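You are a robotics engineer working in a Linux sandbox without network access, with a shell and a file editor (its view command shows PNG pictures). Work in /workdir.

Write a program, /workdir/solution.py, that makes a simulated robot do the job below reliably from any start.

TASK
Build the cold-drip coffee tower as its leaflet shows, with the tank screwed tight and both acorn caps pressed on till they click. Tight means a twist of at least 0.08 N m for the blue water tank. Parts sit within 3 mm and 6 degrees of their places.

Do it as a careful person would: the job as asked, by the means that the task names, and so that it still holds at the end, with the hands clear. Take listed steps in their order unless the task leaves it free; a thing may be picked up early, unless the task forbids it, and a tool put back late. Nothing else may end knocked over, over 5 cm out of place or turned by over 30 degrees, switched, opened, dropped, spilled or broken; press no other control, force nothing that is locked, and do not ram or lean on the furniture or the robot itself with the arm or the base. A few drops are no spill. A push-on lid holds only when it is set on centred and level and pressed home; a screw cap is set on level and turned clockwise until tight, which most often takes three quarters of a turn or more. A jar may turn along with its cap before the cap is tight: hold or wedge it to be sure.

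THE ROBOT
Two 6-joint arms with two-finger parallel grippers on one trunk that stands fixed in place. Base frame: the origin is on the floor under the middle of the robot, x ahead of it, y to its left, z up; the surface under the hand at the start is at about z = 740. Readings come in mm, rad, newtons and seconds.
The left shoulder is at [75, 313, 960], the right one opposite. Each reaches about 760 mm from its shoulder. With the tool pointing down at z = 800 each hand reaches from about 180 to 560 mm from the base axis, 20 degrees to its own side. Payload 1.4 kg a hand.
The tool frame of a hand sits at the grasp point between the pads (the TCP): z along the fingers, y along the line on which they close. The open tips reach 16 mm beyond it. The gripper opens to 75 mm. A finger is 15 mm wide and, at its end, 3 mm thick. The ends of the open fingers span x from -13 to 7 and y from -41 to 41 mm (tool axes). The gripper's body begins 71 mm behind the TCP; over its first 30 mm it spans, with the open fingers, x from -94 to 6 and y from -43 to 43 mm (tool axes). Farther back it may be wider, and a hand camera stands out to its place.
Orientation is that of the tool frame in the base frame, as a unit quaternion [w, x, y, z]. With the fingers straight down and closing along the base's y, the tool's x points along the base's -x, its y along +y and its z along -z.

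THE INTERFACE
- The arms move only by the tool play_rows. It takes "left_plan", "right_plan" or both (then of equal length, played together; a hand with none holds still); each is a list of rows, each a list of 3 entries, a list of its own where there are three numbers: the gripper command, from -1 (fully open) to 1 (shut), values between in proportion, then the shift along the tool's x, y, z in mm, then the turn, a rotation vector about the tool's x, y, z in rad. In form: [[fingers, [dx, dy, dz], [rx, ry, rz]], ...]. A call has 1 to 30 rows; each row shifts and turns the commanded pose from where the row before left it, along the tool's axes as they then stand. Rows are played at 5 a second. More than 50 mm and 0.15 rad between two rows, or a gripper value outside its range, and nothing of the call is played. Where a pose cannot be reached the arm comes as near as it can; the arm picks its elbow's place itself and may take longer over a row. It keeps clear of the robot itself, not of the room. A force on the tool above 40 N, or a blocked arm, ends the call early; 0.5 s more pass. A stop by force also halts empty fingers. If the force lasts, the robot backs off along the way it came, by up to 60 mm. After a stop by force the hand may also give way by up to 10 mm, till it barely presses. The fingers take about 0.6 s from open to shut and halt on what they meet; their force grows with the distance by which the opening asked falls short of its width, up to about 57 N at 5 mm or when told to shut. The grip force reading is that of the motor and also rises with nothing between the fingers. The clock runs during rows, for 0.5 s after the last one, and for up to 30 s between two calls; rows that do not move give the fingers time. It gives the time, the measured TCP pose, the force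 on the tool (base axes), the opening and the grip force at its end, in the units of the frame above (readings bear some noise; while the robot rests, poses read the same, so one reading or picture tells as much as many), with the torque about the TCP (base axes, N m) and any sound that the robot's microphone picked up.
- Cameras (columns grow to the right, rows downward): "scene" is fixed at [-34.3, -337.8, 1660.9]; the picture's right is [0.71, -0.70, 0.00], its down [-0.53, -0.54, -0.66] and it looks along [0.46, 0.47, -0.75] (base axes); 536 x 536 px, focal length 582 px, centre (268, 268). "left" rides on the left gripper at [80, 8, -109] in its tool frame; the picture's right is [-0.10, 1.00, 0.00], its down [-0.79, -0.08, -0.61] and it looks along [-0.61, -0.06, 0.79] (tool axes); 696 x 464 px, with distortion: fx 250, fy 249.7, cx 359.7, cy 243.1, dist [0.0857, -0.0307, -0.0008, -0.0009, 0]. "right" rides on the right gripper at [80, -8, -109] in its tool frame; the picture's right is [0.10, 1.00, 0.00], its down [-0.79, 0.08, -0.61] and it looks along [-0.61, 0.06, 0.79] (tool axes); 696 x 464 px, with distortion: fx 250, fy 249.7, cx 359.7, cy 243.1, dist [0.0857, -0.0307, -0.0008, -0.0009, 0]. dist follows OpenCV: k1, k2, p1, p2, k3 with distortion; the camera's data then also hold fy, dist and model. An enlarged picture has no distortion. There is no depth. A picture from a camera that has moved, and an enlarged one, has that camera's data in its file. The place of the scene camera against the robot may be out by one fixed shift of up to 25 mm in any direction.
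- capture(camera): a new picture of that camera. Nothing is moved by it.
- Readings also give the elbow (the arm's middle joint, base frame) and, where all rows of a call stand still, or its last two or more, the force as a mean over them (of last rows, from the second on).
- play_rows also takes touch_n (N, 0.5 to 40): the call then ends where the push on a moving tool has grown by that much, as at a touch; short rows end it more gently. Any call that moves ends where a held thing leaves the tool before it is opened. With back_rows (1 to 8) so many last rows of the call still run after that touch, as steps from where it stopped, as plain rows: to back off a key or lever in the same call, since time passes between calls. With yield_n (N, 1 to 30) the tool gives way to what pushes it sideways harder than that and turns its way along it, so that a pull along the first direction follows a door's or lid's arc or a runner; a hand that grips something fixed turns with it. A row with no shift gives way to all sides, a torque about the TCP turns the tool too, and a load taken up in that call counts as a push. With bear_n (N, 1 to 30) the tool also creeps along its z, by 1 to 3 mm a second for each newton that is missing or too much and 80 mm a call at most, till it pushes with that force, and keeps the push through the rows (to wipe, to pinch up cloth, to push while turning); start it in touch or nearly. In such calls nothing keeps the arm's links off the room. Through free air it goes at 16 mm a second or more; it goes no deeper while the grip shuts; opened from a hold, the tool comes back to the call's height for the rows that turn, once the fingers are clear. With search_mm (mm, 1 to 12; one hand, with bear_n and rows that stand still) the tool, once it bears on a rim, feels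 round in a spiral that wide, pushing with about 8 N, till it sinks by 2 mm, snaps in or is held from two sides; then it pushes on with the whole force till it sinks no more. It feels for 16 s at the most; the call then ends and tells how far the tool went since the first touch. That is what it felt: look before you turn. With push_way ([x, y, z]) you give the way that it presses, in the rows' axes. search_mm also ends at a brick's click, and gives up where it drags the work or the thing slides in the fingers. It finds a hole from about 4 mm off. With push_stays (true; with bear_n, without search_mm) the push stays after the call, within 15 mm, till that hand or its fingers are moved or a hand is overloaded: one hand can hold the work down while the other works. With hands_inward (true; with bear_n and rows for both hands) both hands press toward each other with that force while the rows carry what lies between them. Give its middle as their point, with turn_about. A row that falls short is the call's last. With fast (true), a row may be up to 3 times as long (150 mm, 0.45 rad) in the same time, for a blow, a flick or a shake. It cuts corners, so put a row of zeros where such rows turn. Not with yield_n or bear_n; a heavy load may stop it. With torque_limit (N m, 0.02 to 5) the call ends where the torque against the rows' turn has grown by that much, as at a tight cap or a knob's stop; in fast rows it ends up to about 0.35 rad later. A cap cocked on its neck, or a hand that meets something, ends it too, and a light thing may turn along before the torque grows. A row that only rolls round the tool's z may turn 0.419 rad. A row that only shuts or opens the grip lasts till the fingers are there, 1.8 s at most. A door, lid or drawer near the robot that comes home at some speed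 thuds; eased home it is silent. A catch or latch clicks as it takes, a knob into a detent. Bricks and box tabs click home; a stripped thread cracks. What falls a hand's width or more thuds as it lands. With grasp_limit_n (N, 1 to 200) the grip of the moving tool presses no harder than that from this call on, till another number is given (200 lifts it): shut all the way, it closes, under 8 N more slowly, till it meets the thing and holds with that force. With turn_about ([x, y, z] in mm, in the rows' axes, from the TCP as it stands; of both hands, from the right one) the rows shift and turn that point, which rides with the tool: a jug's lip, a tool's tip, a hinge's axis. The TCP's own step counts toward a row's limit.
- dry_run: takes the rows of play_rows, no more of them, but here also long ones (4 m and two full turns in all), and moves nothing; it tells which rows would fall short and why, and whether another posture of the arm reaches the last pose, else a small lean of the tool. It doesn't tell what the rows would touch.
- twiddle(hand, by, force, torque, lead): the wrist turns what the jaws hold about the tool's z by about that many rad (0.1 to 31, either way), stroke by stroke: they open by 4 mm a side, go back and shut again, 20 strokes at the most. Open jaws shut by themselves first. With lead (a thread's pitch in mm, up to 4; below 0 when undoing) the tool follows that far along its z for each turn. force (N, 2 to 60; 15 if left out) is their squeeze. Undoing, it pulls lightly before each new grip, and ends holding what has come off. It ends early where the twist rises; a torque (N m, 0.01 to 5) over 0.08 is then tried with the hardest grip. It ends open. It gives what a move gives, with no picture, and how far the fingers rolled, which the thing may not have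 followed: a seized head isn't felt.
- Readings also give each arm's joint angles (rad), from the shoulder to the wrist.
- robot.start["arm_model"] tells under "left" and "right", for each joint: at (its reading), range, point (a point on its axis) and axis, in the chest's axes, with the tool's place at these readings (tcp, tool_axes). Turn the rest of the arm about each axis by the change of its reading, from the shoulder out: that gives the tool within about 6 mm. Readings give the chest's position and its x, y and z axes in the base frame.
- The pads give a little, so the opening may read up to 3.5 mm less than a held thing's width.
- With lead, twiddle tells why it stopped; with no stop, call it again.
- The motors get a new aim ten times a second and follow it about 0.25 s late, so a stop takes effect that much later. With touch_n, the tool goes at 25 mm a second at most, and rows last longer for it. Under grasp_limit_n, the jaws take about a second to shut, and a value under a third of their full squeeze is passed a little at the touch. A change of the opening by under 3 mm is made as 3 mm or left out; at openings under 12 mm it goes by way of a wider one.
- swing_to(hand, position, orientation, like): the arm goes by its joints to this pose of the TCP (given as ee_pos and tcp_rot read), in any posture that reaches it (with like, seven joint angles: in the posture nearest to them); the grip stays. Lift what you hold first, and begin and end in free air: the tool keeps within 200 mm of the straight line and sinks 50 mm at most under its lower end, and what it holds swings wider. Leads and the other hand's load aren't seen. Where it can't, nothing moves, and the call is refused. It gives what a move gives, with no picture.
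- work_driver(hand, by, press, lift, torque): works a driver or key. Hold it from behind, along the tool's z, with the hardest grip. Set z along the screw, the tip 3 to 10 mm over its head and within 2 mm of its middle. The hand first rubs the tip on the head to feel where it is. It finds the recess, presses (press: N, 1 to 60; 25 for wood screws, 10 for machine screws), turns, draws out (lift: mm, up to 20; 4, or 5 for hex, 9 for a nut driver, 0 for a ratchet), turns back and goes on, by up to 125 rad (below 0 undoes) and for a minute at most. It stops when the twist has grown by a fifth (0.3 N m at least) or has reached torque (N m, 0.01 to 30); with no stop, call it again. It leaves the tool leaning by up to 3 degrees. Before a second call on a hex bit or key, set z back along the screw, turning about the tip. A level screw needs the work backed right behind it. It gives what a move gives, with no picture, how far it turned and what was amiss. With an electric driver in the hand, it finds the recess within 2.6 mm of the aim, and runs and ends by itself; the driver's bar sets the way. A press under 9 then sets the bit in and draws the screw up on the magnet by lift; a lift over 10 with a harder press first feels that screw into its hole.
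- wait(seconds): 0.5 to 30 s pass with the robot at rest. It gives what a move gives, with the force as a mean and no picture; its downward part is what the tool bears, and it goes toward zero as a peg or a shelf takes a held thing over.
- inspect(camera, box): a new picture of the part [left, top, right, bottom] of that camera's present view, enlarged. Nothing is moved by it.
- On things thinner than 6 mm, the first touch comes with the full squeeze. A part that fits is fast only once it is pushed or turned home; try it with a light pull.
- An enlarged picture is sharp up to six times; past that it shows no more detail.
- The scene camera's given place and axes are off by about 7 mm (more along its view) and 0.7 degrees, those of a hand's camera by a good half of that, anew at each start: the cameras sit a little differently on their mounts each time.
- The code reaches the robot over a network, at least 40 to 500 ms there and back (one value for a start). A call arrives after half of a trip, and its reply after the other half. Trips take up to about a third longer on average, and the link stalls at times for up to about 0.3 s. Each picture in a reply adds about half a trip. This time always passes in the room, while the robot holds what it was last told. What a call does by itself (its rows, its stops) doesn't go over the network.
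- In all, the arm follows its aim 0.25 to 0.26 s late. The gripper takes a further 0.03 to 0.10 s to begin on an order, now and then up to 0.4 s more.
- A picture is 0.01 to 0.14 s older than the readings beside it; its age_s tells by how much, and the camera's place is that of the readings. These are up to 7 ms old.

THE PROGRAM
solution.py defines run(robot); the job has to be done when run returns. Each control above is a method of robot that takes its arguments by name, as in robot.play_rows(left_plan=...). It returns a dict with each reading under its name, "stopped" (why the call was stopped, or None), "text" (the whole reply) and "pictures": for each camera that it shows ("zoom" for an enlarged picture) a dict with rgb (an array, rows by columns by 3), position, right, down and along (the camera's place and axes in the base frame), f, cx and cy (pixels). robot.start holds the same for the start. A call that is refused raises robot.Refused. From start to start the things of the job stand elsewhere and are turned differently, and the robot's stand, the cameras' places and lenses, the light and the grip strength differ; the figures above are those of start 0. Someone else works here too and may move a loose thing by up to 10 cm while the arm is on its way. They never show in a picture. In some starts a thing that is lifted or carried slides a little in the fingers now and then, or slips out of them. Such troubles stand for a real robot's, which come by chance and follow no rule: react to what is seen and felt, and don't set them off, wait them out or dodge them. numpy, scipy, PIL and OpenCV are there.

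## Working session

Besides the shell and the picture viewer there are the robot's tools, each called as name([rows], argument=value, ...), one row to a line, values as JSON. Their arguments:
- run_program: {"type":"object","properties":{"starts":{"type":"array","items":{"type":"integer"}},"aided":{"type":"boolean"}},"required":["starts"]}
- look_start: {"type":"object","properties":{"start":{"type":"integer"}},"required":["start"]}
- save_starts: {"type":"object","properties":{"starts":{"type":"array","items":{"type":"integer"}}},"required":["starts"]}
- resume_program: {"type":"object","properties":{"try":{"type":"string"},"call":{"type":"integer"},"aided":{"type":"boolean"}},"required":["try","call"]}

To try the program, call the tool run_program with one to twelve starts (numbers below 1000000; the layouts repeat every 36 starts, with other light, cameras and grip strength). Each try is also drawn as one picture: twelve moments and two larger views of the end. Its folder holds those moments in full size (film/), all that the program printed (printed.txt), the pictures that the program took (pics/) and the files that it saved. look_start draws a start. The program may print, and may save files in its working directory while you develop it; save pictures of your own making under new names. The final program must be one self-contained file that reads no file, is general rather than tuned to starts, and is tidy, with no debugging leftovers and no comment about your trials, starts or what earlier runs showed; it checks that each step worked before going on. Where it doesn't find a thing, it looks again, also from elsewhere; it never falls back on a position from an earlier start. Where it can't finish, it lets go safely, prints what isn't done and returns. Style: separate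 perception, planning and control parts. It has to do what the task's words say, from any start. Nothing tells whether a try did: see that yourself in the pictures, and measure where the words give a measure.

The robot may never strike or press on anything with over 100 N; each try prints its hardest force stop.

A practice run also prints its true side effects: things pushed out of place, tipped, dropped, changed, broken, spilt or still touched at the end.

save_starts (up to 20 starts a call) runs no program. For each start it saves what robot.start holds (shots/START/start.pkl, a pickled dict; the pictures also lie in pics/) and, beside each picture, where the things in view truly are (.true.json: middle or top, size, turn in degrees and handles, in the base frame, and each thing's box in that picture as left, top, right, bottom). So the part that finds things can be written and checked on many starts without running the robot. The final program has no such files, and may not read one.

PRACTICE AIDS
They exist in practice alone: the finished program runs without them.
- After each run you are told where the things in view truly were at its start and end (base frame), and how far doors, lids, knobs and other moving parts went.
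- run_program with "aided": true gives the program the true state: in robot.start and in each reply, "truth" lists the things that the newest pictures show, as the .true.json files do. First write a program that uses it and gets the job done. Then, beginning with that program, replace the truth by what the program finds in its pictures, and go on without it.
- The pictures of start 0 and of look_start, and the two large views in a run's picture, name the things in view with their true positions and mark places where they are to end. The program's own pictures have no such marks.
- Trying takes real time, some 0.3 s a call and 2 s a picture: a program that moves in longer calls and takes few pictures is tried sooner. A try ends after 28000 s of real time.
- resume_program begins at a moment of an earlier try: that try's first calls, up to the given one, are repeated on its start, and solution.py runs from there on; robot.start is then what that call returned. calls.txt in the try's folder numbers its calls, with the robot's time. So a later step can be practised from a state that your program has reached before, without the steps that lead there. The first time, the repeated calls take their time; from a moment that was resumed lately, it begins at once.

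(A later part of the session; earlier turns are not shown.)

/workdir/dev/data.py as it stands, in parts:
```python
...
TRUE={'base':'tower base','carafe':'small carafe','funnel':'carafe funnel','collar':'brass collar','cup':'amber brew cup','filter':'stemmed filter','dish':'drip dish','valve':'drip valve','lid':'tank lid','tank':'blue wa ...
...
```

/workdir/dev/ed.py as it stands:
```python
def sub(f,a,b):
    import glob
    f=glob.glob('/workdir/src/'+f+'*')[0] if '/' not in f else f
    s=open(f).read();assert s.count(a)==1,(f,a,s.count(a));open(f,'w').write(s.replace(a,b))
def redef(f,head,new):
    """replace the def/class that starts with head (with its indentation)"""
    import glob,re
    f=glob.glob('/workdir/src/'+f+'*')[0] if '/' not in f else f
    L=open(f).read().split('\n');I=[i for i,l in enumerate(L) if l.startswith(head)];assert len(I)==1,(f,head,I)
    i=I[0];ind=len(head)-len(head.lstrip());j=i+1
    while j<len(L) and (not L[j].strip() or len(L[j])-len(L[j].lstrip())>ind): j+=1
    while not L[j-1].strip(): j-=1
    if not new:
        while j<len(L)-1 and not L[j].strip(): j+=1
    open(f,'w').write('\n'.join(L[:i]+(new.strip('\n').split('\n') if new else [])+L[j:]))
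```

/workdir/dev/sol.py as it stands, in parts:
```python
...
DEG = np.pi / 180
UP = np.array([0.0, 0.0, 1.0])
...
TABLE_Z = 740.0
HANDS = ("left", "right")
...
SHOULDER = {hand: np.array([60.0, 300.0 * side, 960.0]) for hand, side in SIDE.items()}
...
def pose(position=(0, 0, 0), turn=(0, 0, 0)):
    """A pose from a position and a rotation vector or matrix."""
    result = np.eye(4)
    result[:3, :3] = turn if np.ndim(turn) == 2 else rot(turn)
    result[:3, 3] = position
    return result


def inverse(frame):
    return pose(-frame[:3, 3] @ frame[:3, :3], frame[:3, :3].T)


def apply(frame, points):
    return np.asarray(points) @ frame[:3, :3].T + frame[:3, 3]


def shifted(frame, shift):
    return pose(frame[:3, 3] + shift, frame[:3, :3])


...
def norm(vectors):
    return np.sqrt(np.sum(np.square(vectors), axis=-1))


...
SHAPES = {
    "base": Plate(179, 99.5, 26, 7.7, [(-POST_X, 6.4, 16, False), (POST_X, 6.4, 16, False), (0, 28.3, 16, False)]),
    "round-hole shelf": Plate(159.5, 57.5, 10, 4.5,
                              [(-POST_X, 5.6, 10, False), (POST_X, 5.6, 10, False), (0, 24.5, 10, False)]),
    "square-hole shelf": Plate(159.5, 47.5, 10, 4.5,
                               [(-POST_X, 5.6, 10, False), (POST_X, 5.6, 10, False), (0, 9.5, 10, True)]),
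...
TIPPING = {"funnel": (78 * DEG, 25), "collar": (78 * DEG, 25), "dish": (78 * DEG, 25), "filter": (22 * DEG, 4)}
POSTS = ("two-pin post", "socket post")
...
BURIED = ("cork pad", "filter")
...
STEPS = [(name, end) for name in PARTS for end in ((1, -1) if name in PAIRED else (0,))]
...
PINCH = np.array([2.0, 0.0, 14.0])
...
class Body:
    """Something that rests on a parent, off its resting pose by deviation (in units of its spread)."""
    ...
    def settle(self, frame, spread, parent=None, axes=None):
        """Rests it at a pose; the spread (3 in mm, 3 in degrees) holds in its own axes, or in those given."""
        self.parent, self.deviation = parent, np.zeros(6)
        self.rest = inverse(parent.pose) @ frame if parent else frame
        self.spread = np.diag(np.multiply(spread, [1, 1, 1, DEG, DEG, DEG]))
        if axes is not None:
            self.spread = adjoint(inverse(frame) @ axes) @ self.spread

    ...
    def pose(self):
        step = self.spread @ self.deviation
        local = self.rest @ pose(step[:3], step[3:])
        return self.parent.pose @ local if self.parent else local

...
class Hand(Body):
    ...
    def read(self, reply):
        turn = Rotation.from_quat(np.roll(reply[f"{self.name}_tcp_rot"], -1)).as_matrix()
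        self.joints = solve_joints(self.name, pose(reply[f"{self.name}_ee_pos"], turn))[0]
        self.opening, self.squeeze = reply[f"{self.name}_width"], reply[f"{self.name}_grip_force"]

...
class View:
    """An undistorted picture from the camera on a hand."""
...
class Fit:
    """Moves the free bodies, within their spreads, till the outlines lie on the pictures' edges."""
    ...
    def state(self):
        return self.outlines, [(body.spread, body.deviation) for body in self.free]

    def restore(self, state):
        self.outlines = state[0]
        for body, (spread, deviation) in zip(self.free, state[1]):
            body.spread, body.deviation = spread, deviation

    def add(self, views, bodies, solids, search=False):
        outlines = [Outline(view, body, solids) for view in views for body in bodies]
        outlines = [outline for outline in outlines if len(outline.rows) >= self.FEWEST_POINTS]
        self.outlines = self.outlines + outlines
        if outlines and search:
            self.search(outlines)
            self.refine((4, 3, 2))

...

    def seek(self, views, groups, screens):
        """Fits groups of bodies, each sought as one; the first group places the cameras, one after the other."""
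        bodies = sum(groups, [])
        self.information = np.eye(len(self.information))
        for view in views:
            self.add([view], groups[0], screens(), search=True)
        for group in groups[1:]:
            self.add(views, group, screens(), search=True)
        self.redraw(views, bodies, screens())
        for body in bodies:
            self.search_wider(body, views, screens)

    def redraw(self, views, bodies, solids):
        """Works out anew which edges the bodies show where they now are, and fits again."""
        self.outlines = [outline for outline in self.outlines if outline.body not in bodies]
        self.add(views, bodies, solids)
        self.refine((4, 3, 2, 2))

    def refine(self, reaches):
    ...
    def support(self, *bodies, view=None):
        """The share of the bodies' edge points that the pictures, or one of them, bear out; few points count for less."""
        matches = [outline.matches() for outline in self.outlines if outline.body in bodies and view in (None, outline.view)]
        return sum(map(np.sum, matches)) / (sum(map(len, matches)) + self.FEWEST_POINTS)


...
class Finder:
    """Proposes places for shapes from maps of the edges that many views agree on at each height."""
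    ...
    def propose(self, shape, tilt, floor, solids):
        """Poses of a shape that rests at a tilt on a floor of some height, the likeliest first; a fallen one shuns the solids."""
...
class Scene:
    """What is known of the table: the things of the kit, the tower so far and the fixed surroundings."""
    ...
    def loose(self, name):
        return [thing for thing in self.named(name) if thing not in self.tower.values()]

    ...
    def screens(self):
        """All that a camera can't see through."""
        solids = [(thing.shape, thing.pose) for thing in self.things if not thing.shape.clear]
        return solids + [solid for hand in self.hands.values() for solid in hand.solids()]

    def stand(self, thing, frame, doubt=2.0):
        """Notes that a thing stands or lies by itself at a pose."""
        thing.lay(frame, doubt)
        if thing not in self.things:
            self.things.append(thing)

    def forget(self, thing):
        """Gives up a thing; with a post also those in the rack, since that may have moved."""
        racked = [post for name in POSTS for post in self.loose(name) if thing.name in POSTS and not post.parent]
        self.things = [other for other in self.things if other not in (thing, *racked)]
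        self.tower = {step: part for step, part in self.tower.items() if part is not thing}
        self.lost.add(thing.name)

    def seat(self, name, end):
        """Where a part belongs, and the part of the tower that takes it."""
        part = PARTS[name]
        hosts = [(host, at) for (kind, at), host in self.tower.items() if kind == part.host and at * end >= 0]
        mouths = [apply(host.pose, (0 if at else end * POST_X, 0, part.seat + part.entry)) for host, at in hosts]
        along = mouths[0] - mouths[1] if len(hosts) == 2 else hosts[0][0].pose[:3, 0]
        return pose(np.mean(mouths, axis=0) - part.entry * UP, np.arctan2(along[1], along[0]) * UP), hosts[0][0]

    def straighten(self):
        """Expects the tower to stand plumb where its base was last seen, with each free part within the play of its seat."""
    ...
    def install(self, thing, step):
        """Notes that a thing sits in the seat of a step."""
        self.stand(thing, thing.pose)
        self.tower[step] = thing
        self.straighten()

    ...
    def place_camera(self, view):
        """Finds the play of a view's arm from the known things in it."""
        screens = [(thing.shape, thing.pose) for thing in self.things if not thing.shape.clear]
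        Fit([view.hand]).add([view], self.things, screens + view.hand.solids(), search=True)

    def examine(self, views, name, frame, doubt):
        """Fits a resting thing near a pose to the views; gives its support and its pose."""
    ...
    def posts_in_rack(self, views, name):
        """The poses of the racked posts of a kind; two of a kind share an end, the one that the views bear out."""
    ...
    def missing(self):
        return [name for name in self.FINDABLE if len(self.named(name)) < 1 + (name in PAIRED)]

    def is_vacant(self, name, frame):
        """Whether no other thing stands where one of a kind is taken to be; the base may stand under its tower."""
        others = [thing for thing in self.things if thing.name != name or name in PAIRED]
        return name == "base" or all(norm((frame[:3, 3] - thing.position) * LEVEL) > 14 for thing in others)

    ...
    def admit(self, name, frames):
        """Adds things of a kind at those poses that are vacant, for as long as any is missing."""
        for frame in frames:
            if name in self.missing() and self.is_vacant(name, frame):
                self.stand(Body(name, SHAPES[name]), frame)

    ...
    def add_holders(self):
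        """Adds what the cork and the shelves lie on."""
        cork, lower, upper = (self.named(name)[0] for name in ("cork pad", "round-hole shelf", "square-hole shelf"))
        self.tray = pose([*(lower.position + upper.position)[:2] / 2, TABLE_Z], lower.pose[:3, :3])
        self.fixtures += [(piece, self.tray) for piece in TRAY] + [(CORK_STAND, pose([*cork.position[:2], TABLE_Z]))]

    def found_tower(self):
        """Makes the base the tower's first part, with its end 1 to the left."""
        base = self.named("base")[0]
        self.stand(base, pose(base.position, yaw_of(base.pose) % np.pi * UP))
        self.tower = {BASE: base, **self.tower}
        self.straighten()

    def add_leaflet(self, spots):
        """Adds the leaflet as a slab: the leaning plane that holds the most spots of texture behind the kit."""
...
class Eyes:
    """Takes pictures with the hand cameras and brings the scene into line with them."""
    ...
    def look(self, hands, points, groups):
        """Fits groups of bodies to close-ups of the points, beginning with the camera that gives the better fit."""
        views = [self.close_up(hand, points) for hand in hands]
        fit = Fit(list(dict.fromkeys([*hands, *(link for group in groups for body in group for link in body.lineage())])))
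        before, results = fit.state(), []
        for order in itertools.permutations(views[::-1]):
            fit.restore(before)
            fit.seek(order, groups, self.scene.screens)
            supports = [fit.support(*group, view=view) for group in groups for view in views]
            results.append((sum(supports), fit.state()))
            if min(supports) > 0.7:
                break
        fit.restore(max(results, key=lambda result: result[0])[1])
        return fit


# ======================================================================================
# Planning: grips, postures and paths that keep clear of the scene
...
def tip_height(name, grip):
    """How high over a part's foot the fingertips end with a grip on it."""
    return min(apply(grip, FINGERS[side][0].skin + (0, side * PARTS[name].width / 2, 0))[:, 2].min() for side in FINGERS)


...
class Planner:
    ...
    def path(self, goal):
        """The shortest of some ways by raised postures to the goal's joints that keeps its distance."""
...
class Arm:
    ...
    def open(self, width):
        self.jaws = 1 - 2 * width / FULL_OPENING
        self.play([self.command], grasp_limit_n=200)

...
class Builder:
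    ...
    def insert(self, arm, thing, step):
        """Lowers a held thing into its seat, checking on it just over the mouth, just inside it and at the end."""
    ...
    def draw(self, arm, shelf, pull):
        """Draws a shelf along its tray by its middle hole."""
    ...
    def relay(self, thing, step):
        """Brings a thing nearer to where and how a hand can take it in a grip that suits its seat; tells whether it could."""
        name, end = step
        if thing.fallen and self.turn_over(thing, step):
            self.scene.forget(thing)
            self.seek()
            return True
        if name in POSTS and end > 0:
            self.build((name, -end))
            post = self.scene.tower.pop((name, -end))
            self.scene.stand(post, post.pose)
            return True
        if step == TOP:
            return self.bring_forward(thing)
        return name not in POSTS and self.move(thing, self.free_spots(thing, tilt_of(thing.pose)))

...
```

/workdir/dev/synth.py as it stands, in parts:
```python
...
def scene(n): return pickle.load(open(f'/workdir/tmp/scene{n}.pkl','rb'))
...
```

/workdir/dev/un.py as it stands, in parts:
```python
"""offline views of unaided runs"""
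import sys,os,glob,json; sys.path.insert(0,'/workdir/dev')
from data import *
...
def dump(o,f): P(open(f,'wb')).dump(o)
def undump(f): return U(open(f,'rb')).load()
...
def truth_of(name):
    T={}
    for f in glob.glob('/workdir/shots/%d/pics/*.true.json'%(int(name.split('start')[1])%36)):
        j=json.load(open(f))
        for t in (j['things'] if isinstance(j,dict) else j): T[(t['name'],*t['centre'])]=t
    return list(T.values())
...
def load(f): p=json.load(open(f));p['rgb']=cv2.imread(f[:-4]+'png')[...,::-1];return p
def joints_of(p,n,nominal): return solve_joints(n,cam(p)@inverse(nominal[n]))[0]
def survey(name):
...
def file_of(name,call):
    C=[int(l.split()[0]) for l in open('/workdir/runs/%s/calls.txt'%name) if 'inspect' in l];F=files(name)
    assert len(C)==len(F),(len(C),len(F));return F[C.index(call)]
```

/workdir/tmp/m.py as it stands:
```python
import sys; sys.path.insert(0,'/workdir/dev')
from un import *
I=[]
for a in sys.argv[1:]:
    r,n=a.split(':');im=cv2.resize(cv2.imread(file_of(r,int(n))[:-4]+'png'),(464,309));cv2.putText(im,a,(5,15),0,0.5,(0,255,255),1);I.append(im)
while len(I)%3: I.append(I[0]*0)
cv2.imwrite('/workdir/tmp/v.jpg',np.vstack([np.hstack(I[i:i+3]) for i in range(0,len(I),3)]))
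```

```bash
cd /workdir && cat > tmp/rp.py <<'E'
import sys,time; sys.path.insert(0,'/workdir/dev')
from un import *
class Replay:
    def __init__(s,k):
        s.name='109_start%d'%k;s.S,s.nom=undump('/workdir/tmp/S%d.pkl'%k);s.E=Eyes(None,s.S);s.V={};s.E.close_up=lambda h,p:s.V[h.name]
    def view(s,call,n,opening=75,cp=False):
        p=load(file_of(s.name,call));h=s.S.hands[n];h.joints=joints_of(p,n,s.nom);h.opening=opening;h.deviation=np.zeros(6)
        s.V[n]=View(p,copy.copy(h) if cp else h);return s.V[n]
    def upto(s,step):
        for st in STEPS[:STEPS.index(step)]:
            if st not in s.S.tower:
                t=sorted(s.S.loose(st[0]),key=lambda t:norm(t.position-SHOULDER['left']))[0];s.S.stand(t,s.S.seat(*st)[0]);s.S.install(t,st)
E
cat > tmp/eB.py <<'E'
from rp import *
R=Replay(253);S=R.S;R.upto(('two-pin post',-1));S.forget(S.loose('two-pin post')[0])
calls=[367,369,371,373,375,377,379,381,383,385,387,389,392,394,396,398,400,402,404,406,408,410,412,414]
V=[]
for i,c in enumerate(calls):
    V.append(R.view(c,HANDS[i//12],cp=True));S.place_camera(V[-1])
F=Finder(V,(250,-340),(850,730));name='two-pin post';solids=S.fixtures+[(t.shape,t.pose) for t in S.things]
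P=list(itertools.islice(F.propose(SHAPES[name],90*DEG,TABLE_Z,solids),60))
dump((S,V,P),'/workdir/tmp/B.pkl')
for i,f in enumerate(P):
    c=apply(f,61*UP)
    if i<9 or norm(c[:2]-(362,439))<30: print(i,c.round(),f[:2,2].round(2),S.is_vacant(name,f),round(S.examine(V,name,f,3)[0],2),flush=True)
I=[cv2.resize(v.image[...,::-1],(464,309)) for v in V[6:12]]
cv2.imwrite('/workdir/tmp/v.jpg',np.vstack([np.hstack(I[:3]),np.hstack(I[3:])]))
E
cat > tmp/eA.py <<'E'
from rp import *
R=Replay(248);S=R.S;step=('socket post',-1);R.upto(step);T=S.loose(step[0])[0];h=S.hands['right'];o=S.hands['left']
def hold(d): T.settle(T.pose,(d,0.4,d,0.4*d,2*d,0.6*d),h,h.pose@pose(PINCH))
R.view(537,'right',32);f=R.E.look([h],None,[[T]]);print('standing',f.support(T))
R.view(542,'right',17);loc=inverse(h.pose)@shifted(T.pose,50*UP);T.settle(h.pose@shifted(loc,(0,-apply(loc,66*UP)[1],0)),np.zeros(6));hold(2)
tips=lambda:round(tip_height(T.name,inverse(T.pose)@h.pose),1)
print('tips',tips());f=R.E.look([h],None,[[T]]);print('held',f.support(T),tips());I=[draw(R.V['right'],f.outlines)]
def scan(views):
    keep=(T.rest,T.spread,T.deviation);P=T.pose;out=[]
    for s in range(-24,25,3):
        T.settle(P@pose(s*UP),np.zeros(6));hold(1);g=Fit([T]);g.add(views,[T],S.screens());g.refine((4,3,2));out.append('%d:%.2f'%(s,g.support(T)))
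    T.rest,T.spread,T.deviation=keep;print('   ',*out)
scan([R.V['right']])
for c in (545,551,556,573,578):
    R.view(c,'right',17);R.view(c+1,'left');S.straighten();hold(2 if c in(545,578) else 1)
    tw=[p for p in S.tower.values() if p.name not in BURIED];f=R.E.look([h,o],None,[tw,[T]])
    print(c,round(f.support(*tw),2),round(f.support(T),2),tips(),(S.seat(*step)[0][:3,3]-T.position).round(1),flush=True);scan(list(R.V.values()))
    if c in (545,556): I+=[draw(v,f.outlines) for v in R.V.values()]
I.append(I[0]*0);cv2.imwrite('/workdir/tmp/v1.jpg',np.vstack([np.hstack(I[i:i+2]) for i in (0,2,4)]))
E
for i in $(seq 60); do [ -f tmp/S253.pkl -a -f tmp/S248.pkl ] && break; grep -q Error tmp/o253.txt tmp/o248.txt && break; sleep 1; done; cat tmp/o253.txt tmp/o248.txt; cd tmp; (timeout 90 python3 eA.py > oA.txt 2>&1 &); timeout 90 python3 eB.py; cat oA.txt
```

```text
Traceback (most recent call last):
  File "/workdir/tmp/eA.py", line 2, in <module>
    R=Replay(248);S=R.S;step=('socket post',-1);R.upto(step);T=S.loose(step[0])[0];h=S.hands['right'];o=S.hands['left']
  File "/workdir/tmp/rp.py", line 5, in __init__
    s.name='109_start%d'%k;s.S,s.nom=undump('/workdir/tmp/S%d.pkl'%k);s.E=Eyes(None,s.S);s.V={};s.E.close_up=lambda h,p:s.V[h.name]
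                                     ~~~~~~^^^^^^^^^^^^^^^^^^^^^^^^^^
  File "/workdir/dev/un.py", line 10, in undump
    def undump(f): return U(open(f,'rb')).load()
                            ~~~~^^^^^^^^
FileNotFoundError: [Errno 2] No such file or directory: '/workdir/tmp/S248.pkl'
Traceback (most recent call last):
  File "/workdir/tmp/eB.py", line 2, in <module>
    R=Replay(253);S=R.S;R.upto(('two-pin post',-1));S.forget(S.loose('two-pin post')[0])
  File "/workdir/tmp/rp.py", line 5, in __init__
    s.name='109_start%d'%k;s.S,s.nom=undump('/workdir/tmp/S%d.pkl'%k);s.E=Eyes(None,s.S);s.V={};s.E.close_up=lambda h,p:s.V[h.name]
                                     ~~~~~~^^^^^^^^^^^^^^^^^^^^^^^^^^
  File "/workdir/dev/un.py", line 10, in undump
    def undump(f): return U(open(f,'rb')).load()
                            ~~~~^^^^^^^^
FileNotFoundError: [Errno 2] No such file or directory: '/workdir/tmp/S253.pkl'
```

View /workdir/tmp/v1.jpg

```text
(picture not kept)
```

View /workdir/tmp/v.jpg

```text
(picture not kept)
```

```bash
cd /workdir; ps aux | grep d253 | grep -v grep | cut -c1-150; ls -la dev/ucache_109* tmp/S2*.pkl; cat tmp/o253.txt tmp/o248.txt; cat dev/sol.py | head
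```

```text
-rw-r--r-- 1 agent agent 23075071 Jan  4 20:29 dev/ucache_109_start248.pkl
-rw-r--r-- 1 agent agent 23076487 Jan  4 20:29 dev/ucache_109_start253.pkl
"""Builds the cold-drip coffee tower with two soft arms and their hand cameras.

The file runs from the ground up: geometry, shapes, perception, planning, control, the job.
Lengths are in mm, angles in rad, forces in N; poses are 4 x 4 matrices in the base frame.
"""
import copy
import functools
import itertools
from typing import NamedTuple
ls: cannot access 'tmp/S2*.pkl': No such file or directory
```

```bash
cd /workdir && cat > tmp/d253.py <<'E'
import sys,time; sys.path.insert(0,'/workdir/dev')
from un import *
name=sys.argv[1];t=time.time()
hands,near,spots,nominal=survey(name);S=Scene(hands);S.add_leaflet(spots);T=truth_of(name)
if '253' in name: print(T[0],sorted({u['name'] for u in T}))
for n,(floor,_) in S.FINDABLE.items():
    if n in POSTS: S.admit(n,S.posts_in_rack(near[::2],n));continue
    for u in T:
        if u['name']==TRUE.get(n,n) or (n in('rack','block') and n in u['name']):
            yaw=next((v for k,v in u.items() if 'turn' in k or 'yaw' in k),0)*DEG
            r=max((S.examine(near[::3],n,pose((*u['centre'][:2],TABLE_Z+floor),(yaw+d)*UP),3) for d in ((0,np.pi/2) if isinstance(SHAPES[n],Plate) else (0,))),key=lambda o:o[0]);S.admit(n,[r[1]])
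S.add_holders();S.found_tower()
dump((S,nominal),'/workdir/tmp/S%s.pkl'%name[-3:]);print(name,S.missing(),time.time()-t)
E
cd tmp; export OMP_NUM_THREADS=1; (timeout 40 python3 d253.py 109_start248 && timeout 50 python3 eA.py) > oA.txt 2>&1 & cd /workdir/tmp; timeout 40 python3 d253.py 109_start253 && timeout 60 python3 eB.py; wait; cat oA.txt
```

```text
{'name': 'tower base', 'centre': [503.0, 230.0, 753.0], 'size': [180.0, 100.0, 26.0], 'yaw': -105.0, 'tilt': 0, 'foot_top_z': [740.0, 766.0], 'box': [316, 203, 430, 267]} ['amber brew cup', 'brass collar', 'carafe funnel', 'cork pad', 'drip dish', 'drip valve', 'round-hole shelf', 'small carafe', 'socket post', 'square-hole shelf', 'stemmed filter', 'tank lid', 'tower base', 'two-pin post']
109_start253 ['rack', 'block', 'tank', 'acorn cap', 'two-pin post', 'socket post'] 2.665081262588501
109_start248 ['rack', 'block', 'tank', 'acorn cap', 'two-pin post', 'socket post'] 2.9431240558624268
Traceback (most recent call last):
  File "/workdir/tmp/eA.py", line 2, in <module>
    R=Replay(248);S=R.S;step=('socket post',-1);R.upto(step);T=S.loose(step[0])[0];h=S.hands['right'];o=S.hands['left']
                                                ~~~~~~^^^^^^
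  File "/workdir/tmp/rp.py", line 12, in upto
    t=sorted(s.S.loose(st[0]),key=lambda t:norm(t.position-SHOULDER['left']))[0];s.S.stand(t,s.S.seat(*st)[0]);s.S.install(t,st)
      ~~~~~~~~~~~~~~~~~~~~~~~~~~~~~~~~~~~~~~~~~~~~~~~~~~~~~~~~~~~~~~~~~~~~~~~^^^
IndexError: list index out of range
Traceback (most recent call last):
  File "/workdir/tmp/eB.py", line 2, in <module>
    R=Replay(253);S=R.S;R.upto(('two-pin post',-1));S.forget(S.loose('two-pin post')[0])
                        ~~~~~~^^^^^^^^^^^^^^^^^^^^^
  File "/workdir/tmp/rp.py", line 12, in upto
    t=sorted(s.S.loose(st[0]),key=lambda t:norm(t.position-SHOULDER['left']))[0];s.S.stand(t,s.S.seat(*st)[0]);s.S.install(t,st)
      ~~~~~~~~~~~~~~~~~~~~~~~~~~~~~~~~~~~~~~~~~~~~~~~~~~~~~~~~~~~~~~~~~~~~~~~^^^
IndexError: list index out of range
```

```bash
cd /workdir/tmp && python3 - <<'E'
s=open('rp.py').read().replace("t=sorted(s.S.loose(st[0]),key=lambda t:norm(t.position-SHOULDER['left']))[0]","t=[*s.S.loose(st[0]),Body(st[0],SHAPES[st[0]])][0]");open('rp.py','w').write(s)
s=open('eB.py').read().replace(";S.forget(S.loose('two-pin post')[0])","");open('eB.py','w').write(s)
L=open('eA.py').read().split('\n')
L[1]=L[1].replace("T=S.loose(step[0])[0]","T=Body(step[0],SHAPES[step[0]]);S.things.append(T)")
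L[3]="R.view(542,'right',17);P0=pose(apply(h.pose,PINCH))"
L[4]="T.settle(shifted(P0,(tip_height(T.name,inverse(P0)@h.pose)-56)*UP),np.zeros(6));hold(2)"
open('eA.py','w').write('\n'.join(L))
E
export OMP_NUM_THREADS=1; timeout 50 python3 eA.py > oA.txt 2>&1 & cd /workdir/tmp; timeout 60 python3 eB.py; wait; cat oA.txt
```

```text
tips 56.0
held 0.6132596685082873 55.0
    -24:0.60 -21:0.62 -18:0.64 -15:0.80 -12:0.66 -9:0.63 -6:0.63 -3:0.59 0:0.61 3:0.55 6:0.57 9:0.56 12:0.52 15:0.52 18:0.48 21:0.50 24:0.48
545 0.67 0.63 55.4 [  0.5   3.5 -44.2]
    -24:0.56 -21:0.57 -18:0.70 -15:0.73 -12:0.58 -9:0.61 -6:0.56 -3:0.56 0:0.63 3:0.54 6:0.54 9:0.56 12:0.50 15:0.48 18:0.49 21:0.49 24:0.48
551 0.66 0.63 55.2 [ -1.3   0.3 -19.9]
    -24:0.66 -21:0.65 -18:0.65 -15:0.76 -12:0.59 -9:0.59 -6:0.56 -3:0.55 0:0.62 3:0.53 6:0.51 9:0.50 12:0.49 15:0.48 18:0.48 21:0.47 24:0.47
556 0.67 0.63 55.4 [ -0.6  -5.5 -13.8]
```

```bash
cd /workdir && python3 - <<'E'
import sys; sys.path.insert(0,'dev')
from ed import *
sub('41','''    def seek(self, views, groups, screens):''','''    def search_lengthwise(self, body, views, screens):
        """Seeks a slender body along its axis, since its long edges fit anywhere there; keeps a clearly better fit."""
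        def support_at(shift):
            body.rest = shifted(rest, shift * axis)
            return self.support(body)

        rest, axis, before = body.rest, (inverse(body.parent.pose) @ body.pose)[:3, 2], self.state()
        support, shift = support_at(0), max(np.r_[-30:-3:0.6, 3:20:0.6], key=support_at)
        if support_at(shift) > support - 0.03:
            self.redraw(views, [body], screens())
        if self.support(body) < support + 0.06:
            body.rest = rest
            self.restore(before)

    def seek(self, views, groups, screens):''')
sub('44','''        fit.restore(max(results, key=lambda result: result[0])[1])
''','''        fit.restore(max(results, key=lambda result: result[0])[1])
        for body in groups[-1]:
            if body.name in POSTS and body.parent in hands:
                fit.search_lengthwise(body, views, self.scene.screens)
''')
E
cat build.py; uptime; python3 tmp/m.py $(for n in 387 389 491 603 705 807; do echo 109_start253:$n; done)
```

```text
import glob,sys
src=''.join(open(f).read() for f in sorted(glob.glob('/workdir/src/*.py')))
H=open('/workdir/dev/harness.py').read()
open('/workdir/dev/sol.py','w').write(src)
if len(sys.argv)>1:
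    open('/workdir/solution.py','w').write(src+('' if sys.argv[1]=='final' else '\n\n'+H+open(sys.argv[1]).read()))
 20:42:26 up 1 day, 13 min,  0 users,  load average: 0.01, 0.35, 0.51
```

View /workdir/tmp/v.jpg

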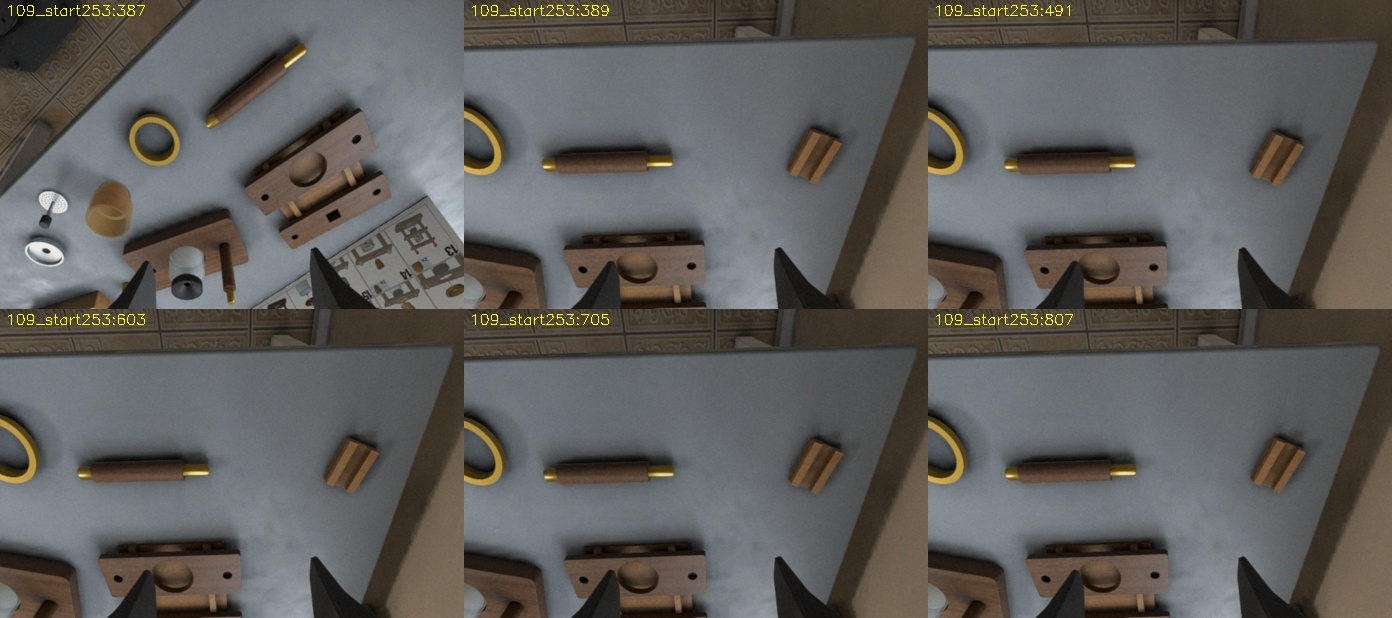

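```bash
cd /workdir && python3 - <<'E'
import sys; sys.path.insert(0,'dev')
from ed import *
sub('70','''            self.scene.forget(thing)
            self.seek()
            return True
        if name in POSTS''','''            if name in TIPPING:
                self.scene.forget(thing)
                self.seek()
            return True
        if name in POSTS''')
s=open('tmp/eA.py').read().replace("scan([R.V['right']])\n","").replace(";scan(list(R.V.values()))",";print(time.time()-t0,time.process_time())").replace("(545,551,556,573,578)","(545,556)").replace("R=Replay","t0=time.time();R=Replay");open('tmp/eA.py','w').write(s)
s=open('tmp/eB.py').read().replace("F=Finder","print('placed',time.process_time(),[v.hand.deviation.round(1) for v in V[:12]],flush=True)\nF=Finder").replace("tmp/v.jpg","tmp/vB.jpg");open('tmp/eB.py','w').write(s)
E
python3 build.py; cd tmp; export OMP_NUM_THREADS=1; setsid nohup timeout 500 python3 eB.py > oB.txt 2>&1 &
cd /workdir/tmp; timeout 40 python3 eA.py
```

```text
tips 56.0
held 0.7980769230769231 69.9
545 0.68 0.74 71.3 [  0.8   3.7 -28.2]
9.624065399169922 11.685812365
556 0.67 0.79 71.3 [-1.   0.5 -0.1]
17.316056728363037 19.223485701
```

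```bash
cd /workdir && python3 build.py final && cp solution.py tmp/sol_110.py && cp -r src tmp/src_w20a && diff tmp/sol_109.py solution.py
```

```text
846a847,860
>     def search_lengthwise(self, body, views, screens):
>         """Seeks a slender body along its axis, since its long edges fit anywhere there; keeps a clearly better fit."""
>         def support_at(shift):
>             body.rest = shifted(rest, shift * axis)
>             return self.support(body)
> 
>         rest, axis, before = body.rest, (inverse(body.parent.pose) @ body.pose)[:3, 2], self.state()
>         support, shift = support_at(0), max(np.r_[-30:-3:0.6, 3:20:0.6], key=support_at)
>         if support_at(shift) > support - 0.03:
>             self.redraw(views, [body], screens())
>         if self.support(body) < support + 0.06:
>             body.rest = rest
>             self.restore(before)
> 
1324a1339,1341
>         for body in groups[-1]:
>             if body.name in POSTS and body.parent in hands:
>                 fit.search_lengthwise(body, views, self.scene.screens)
2123,2124c2140,2142
<             self.scene.forget(thing)
<             self.seek()
---
>             if name in TIPPING:
>                 self.scene.forget(thing)
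>                 self.seek()
```

run_program(starts=[258])

```text
start 258: the program ran to its end; ended at 2058 s after 1251 calls; force stops 0; side effects: none; picture: runs/111_start258/film.png
truly, at the start (base frame, mm): tower base middle [548.0, 207.0, 753.0], turned -61.0 degrees; cork pad middle [420.0, 632.0, 756.0], turned -70.0 degrees; small carafe middle [408.0, 483.0, 770.0], turned -111.0 degrees; carafe funnel middle [413.0, 402.0, 750.0], turned -69.0 degrees; two-pin post middle [661.0, -11.0, 809.0], turned -113.0 degrees; two-pin post middle [638.0, -66.0, 809.0], turned -113.0 degrees; round-hole shelf middle [508.0, 450.0, 757.0], turned -94.0 degrees; brass collar middle [366.0, 307.0, 747.0], turned -108.0 degrees; amber brew cup middle [416.0, 208.0, 770.0], turned -90.0 degrees; stemmed filter middle [409.0, 145.0, 765.0], turned -76.0 degrees; drip dish middle [330.0, 41.0, 747.0], turned -115.0 degrees; socket post middle [614.0, -121.0, 798.0], turned -113.0 degrees; socket post middle [591.0, -177.0, 798.0], turned -113.0 degrees; square-hole shelf middle [601.0, 444.0, 757.0], turned -94.0 degrees; drip valve middle [494.0, -19.0, 772.0], turned -94.0 degrees; tank lid middle [403.0, -206.0, 752.0], turned -103.0 degrees
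truly, at the end (base frame, mm): tower base middle [548.0, 207.0, 753.0], turned -61.0 degrees; cork pad middle [548.0, 206.0, 754.0], turned -154.0 degrees; small carafe middle [549.0, 206.0, 789.0], turned -148.0 degrees; carafe funnel middle [549.0, 206.0, 821.0], turned -93.0 degrees; two-pin post middle [518.0, 263.0, 813.0], turned -86.0 degrees; two-pin post middle [579.0, 151.0, 813.0], turned -64.0 degrees; round-hole shelf middle [548.0, 207.0, 855.0], turned 118.0 degrees; brass collar middle [548.0, 206.0, 860.0], turned -122.0 degrees; amber brew cup middle [549.0, 206.0, 874.0], turned -91.0 degrees; stemmed filter middle [549.0, 205.0, 873.0], turned -65.0 degrees; drip dish middle [549.0, 206.0, 905.0], turned -83.0 degrees; socket post middle [518.0, 264.0, 912.0], turned -51.0 degrees; socket post middle [578.0, 151.0, 912.0], turned -48.0 degrees; square-hole shelf middle [548.0, 208.0, 951.0], turned -62.0 degrees; drip valve middle [547.0, 208.0, 948.0], turned -61.0 degrees; tank lid middle [547.0, 208.0, 1029.0], turned -57.0 degrees
The tower is built.
```

```bash
cd /workdir && cat tmp/oB.txt; ls runs/110_start258 runs/110_start258/film
```

```text
bash: line 811: setsid: command not found
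ls: cannot access 'runs/110_start258': No such file or directory
ls: cannot access 'runs/110_start258/film': No such file or directory
```

View /workdir/runs/111_start258/film.png

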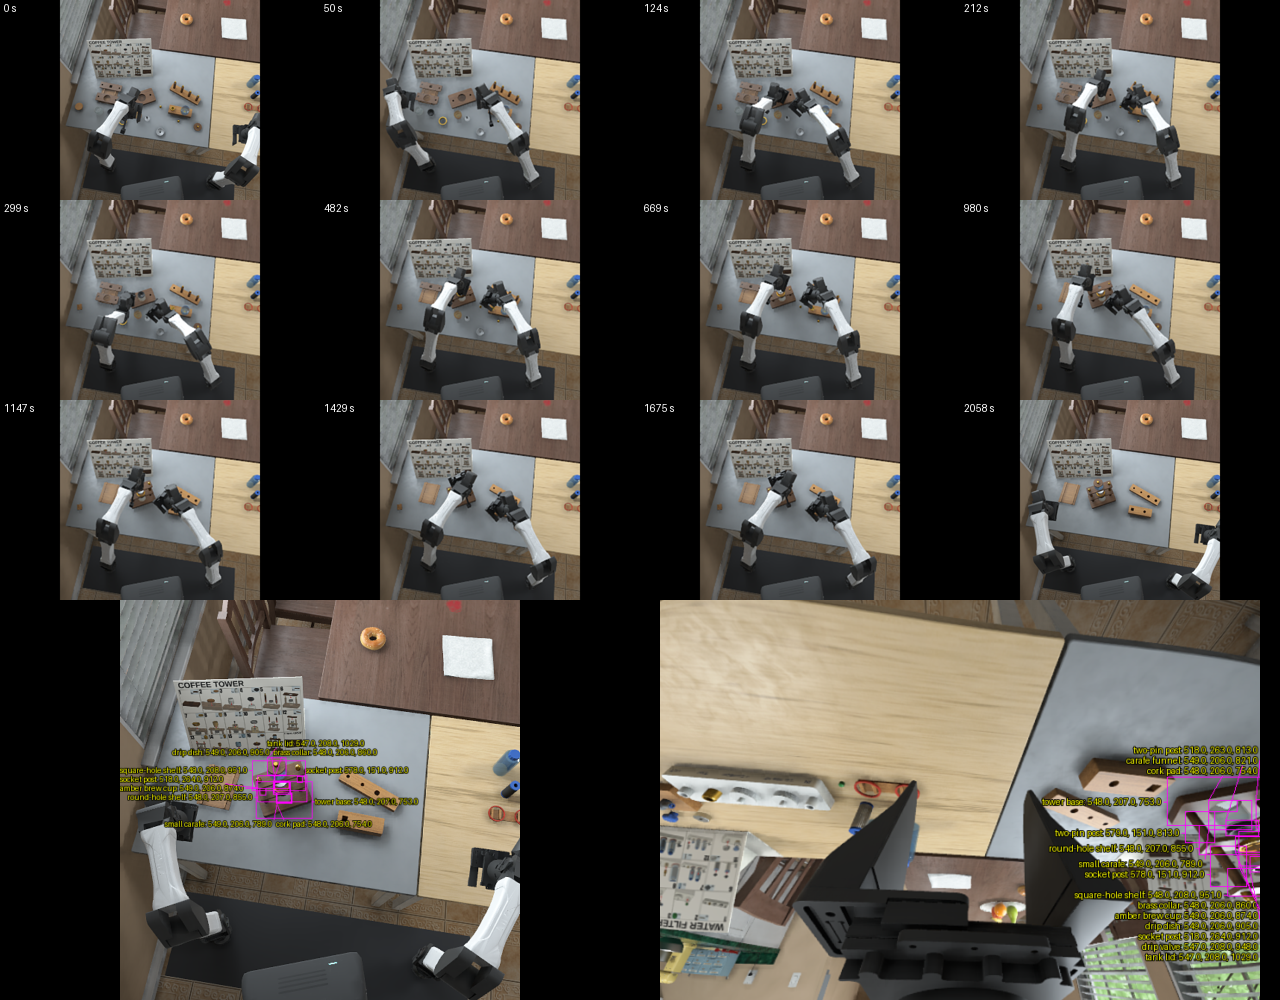

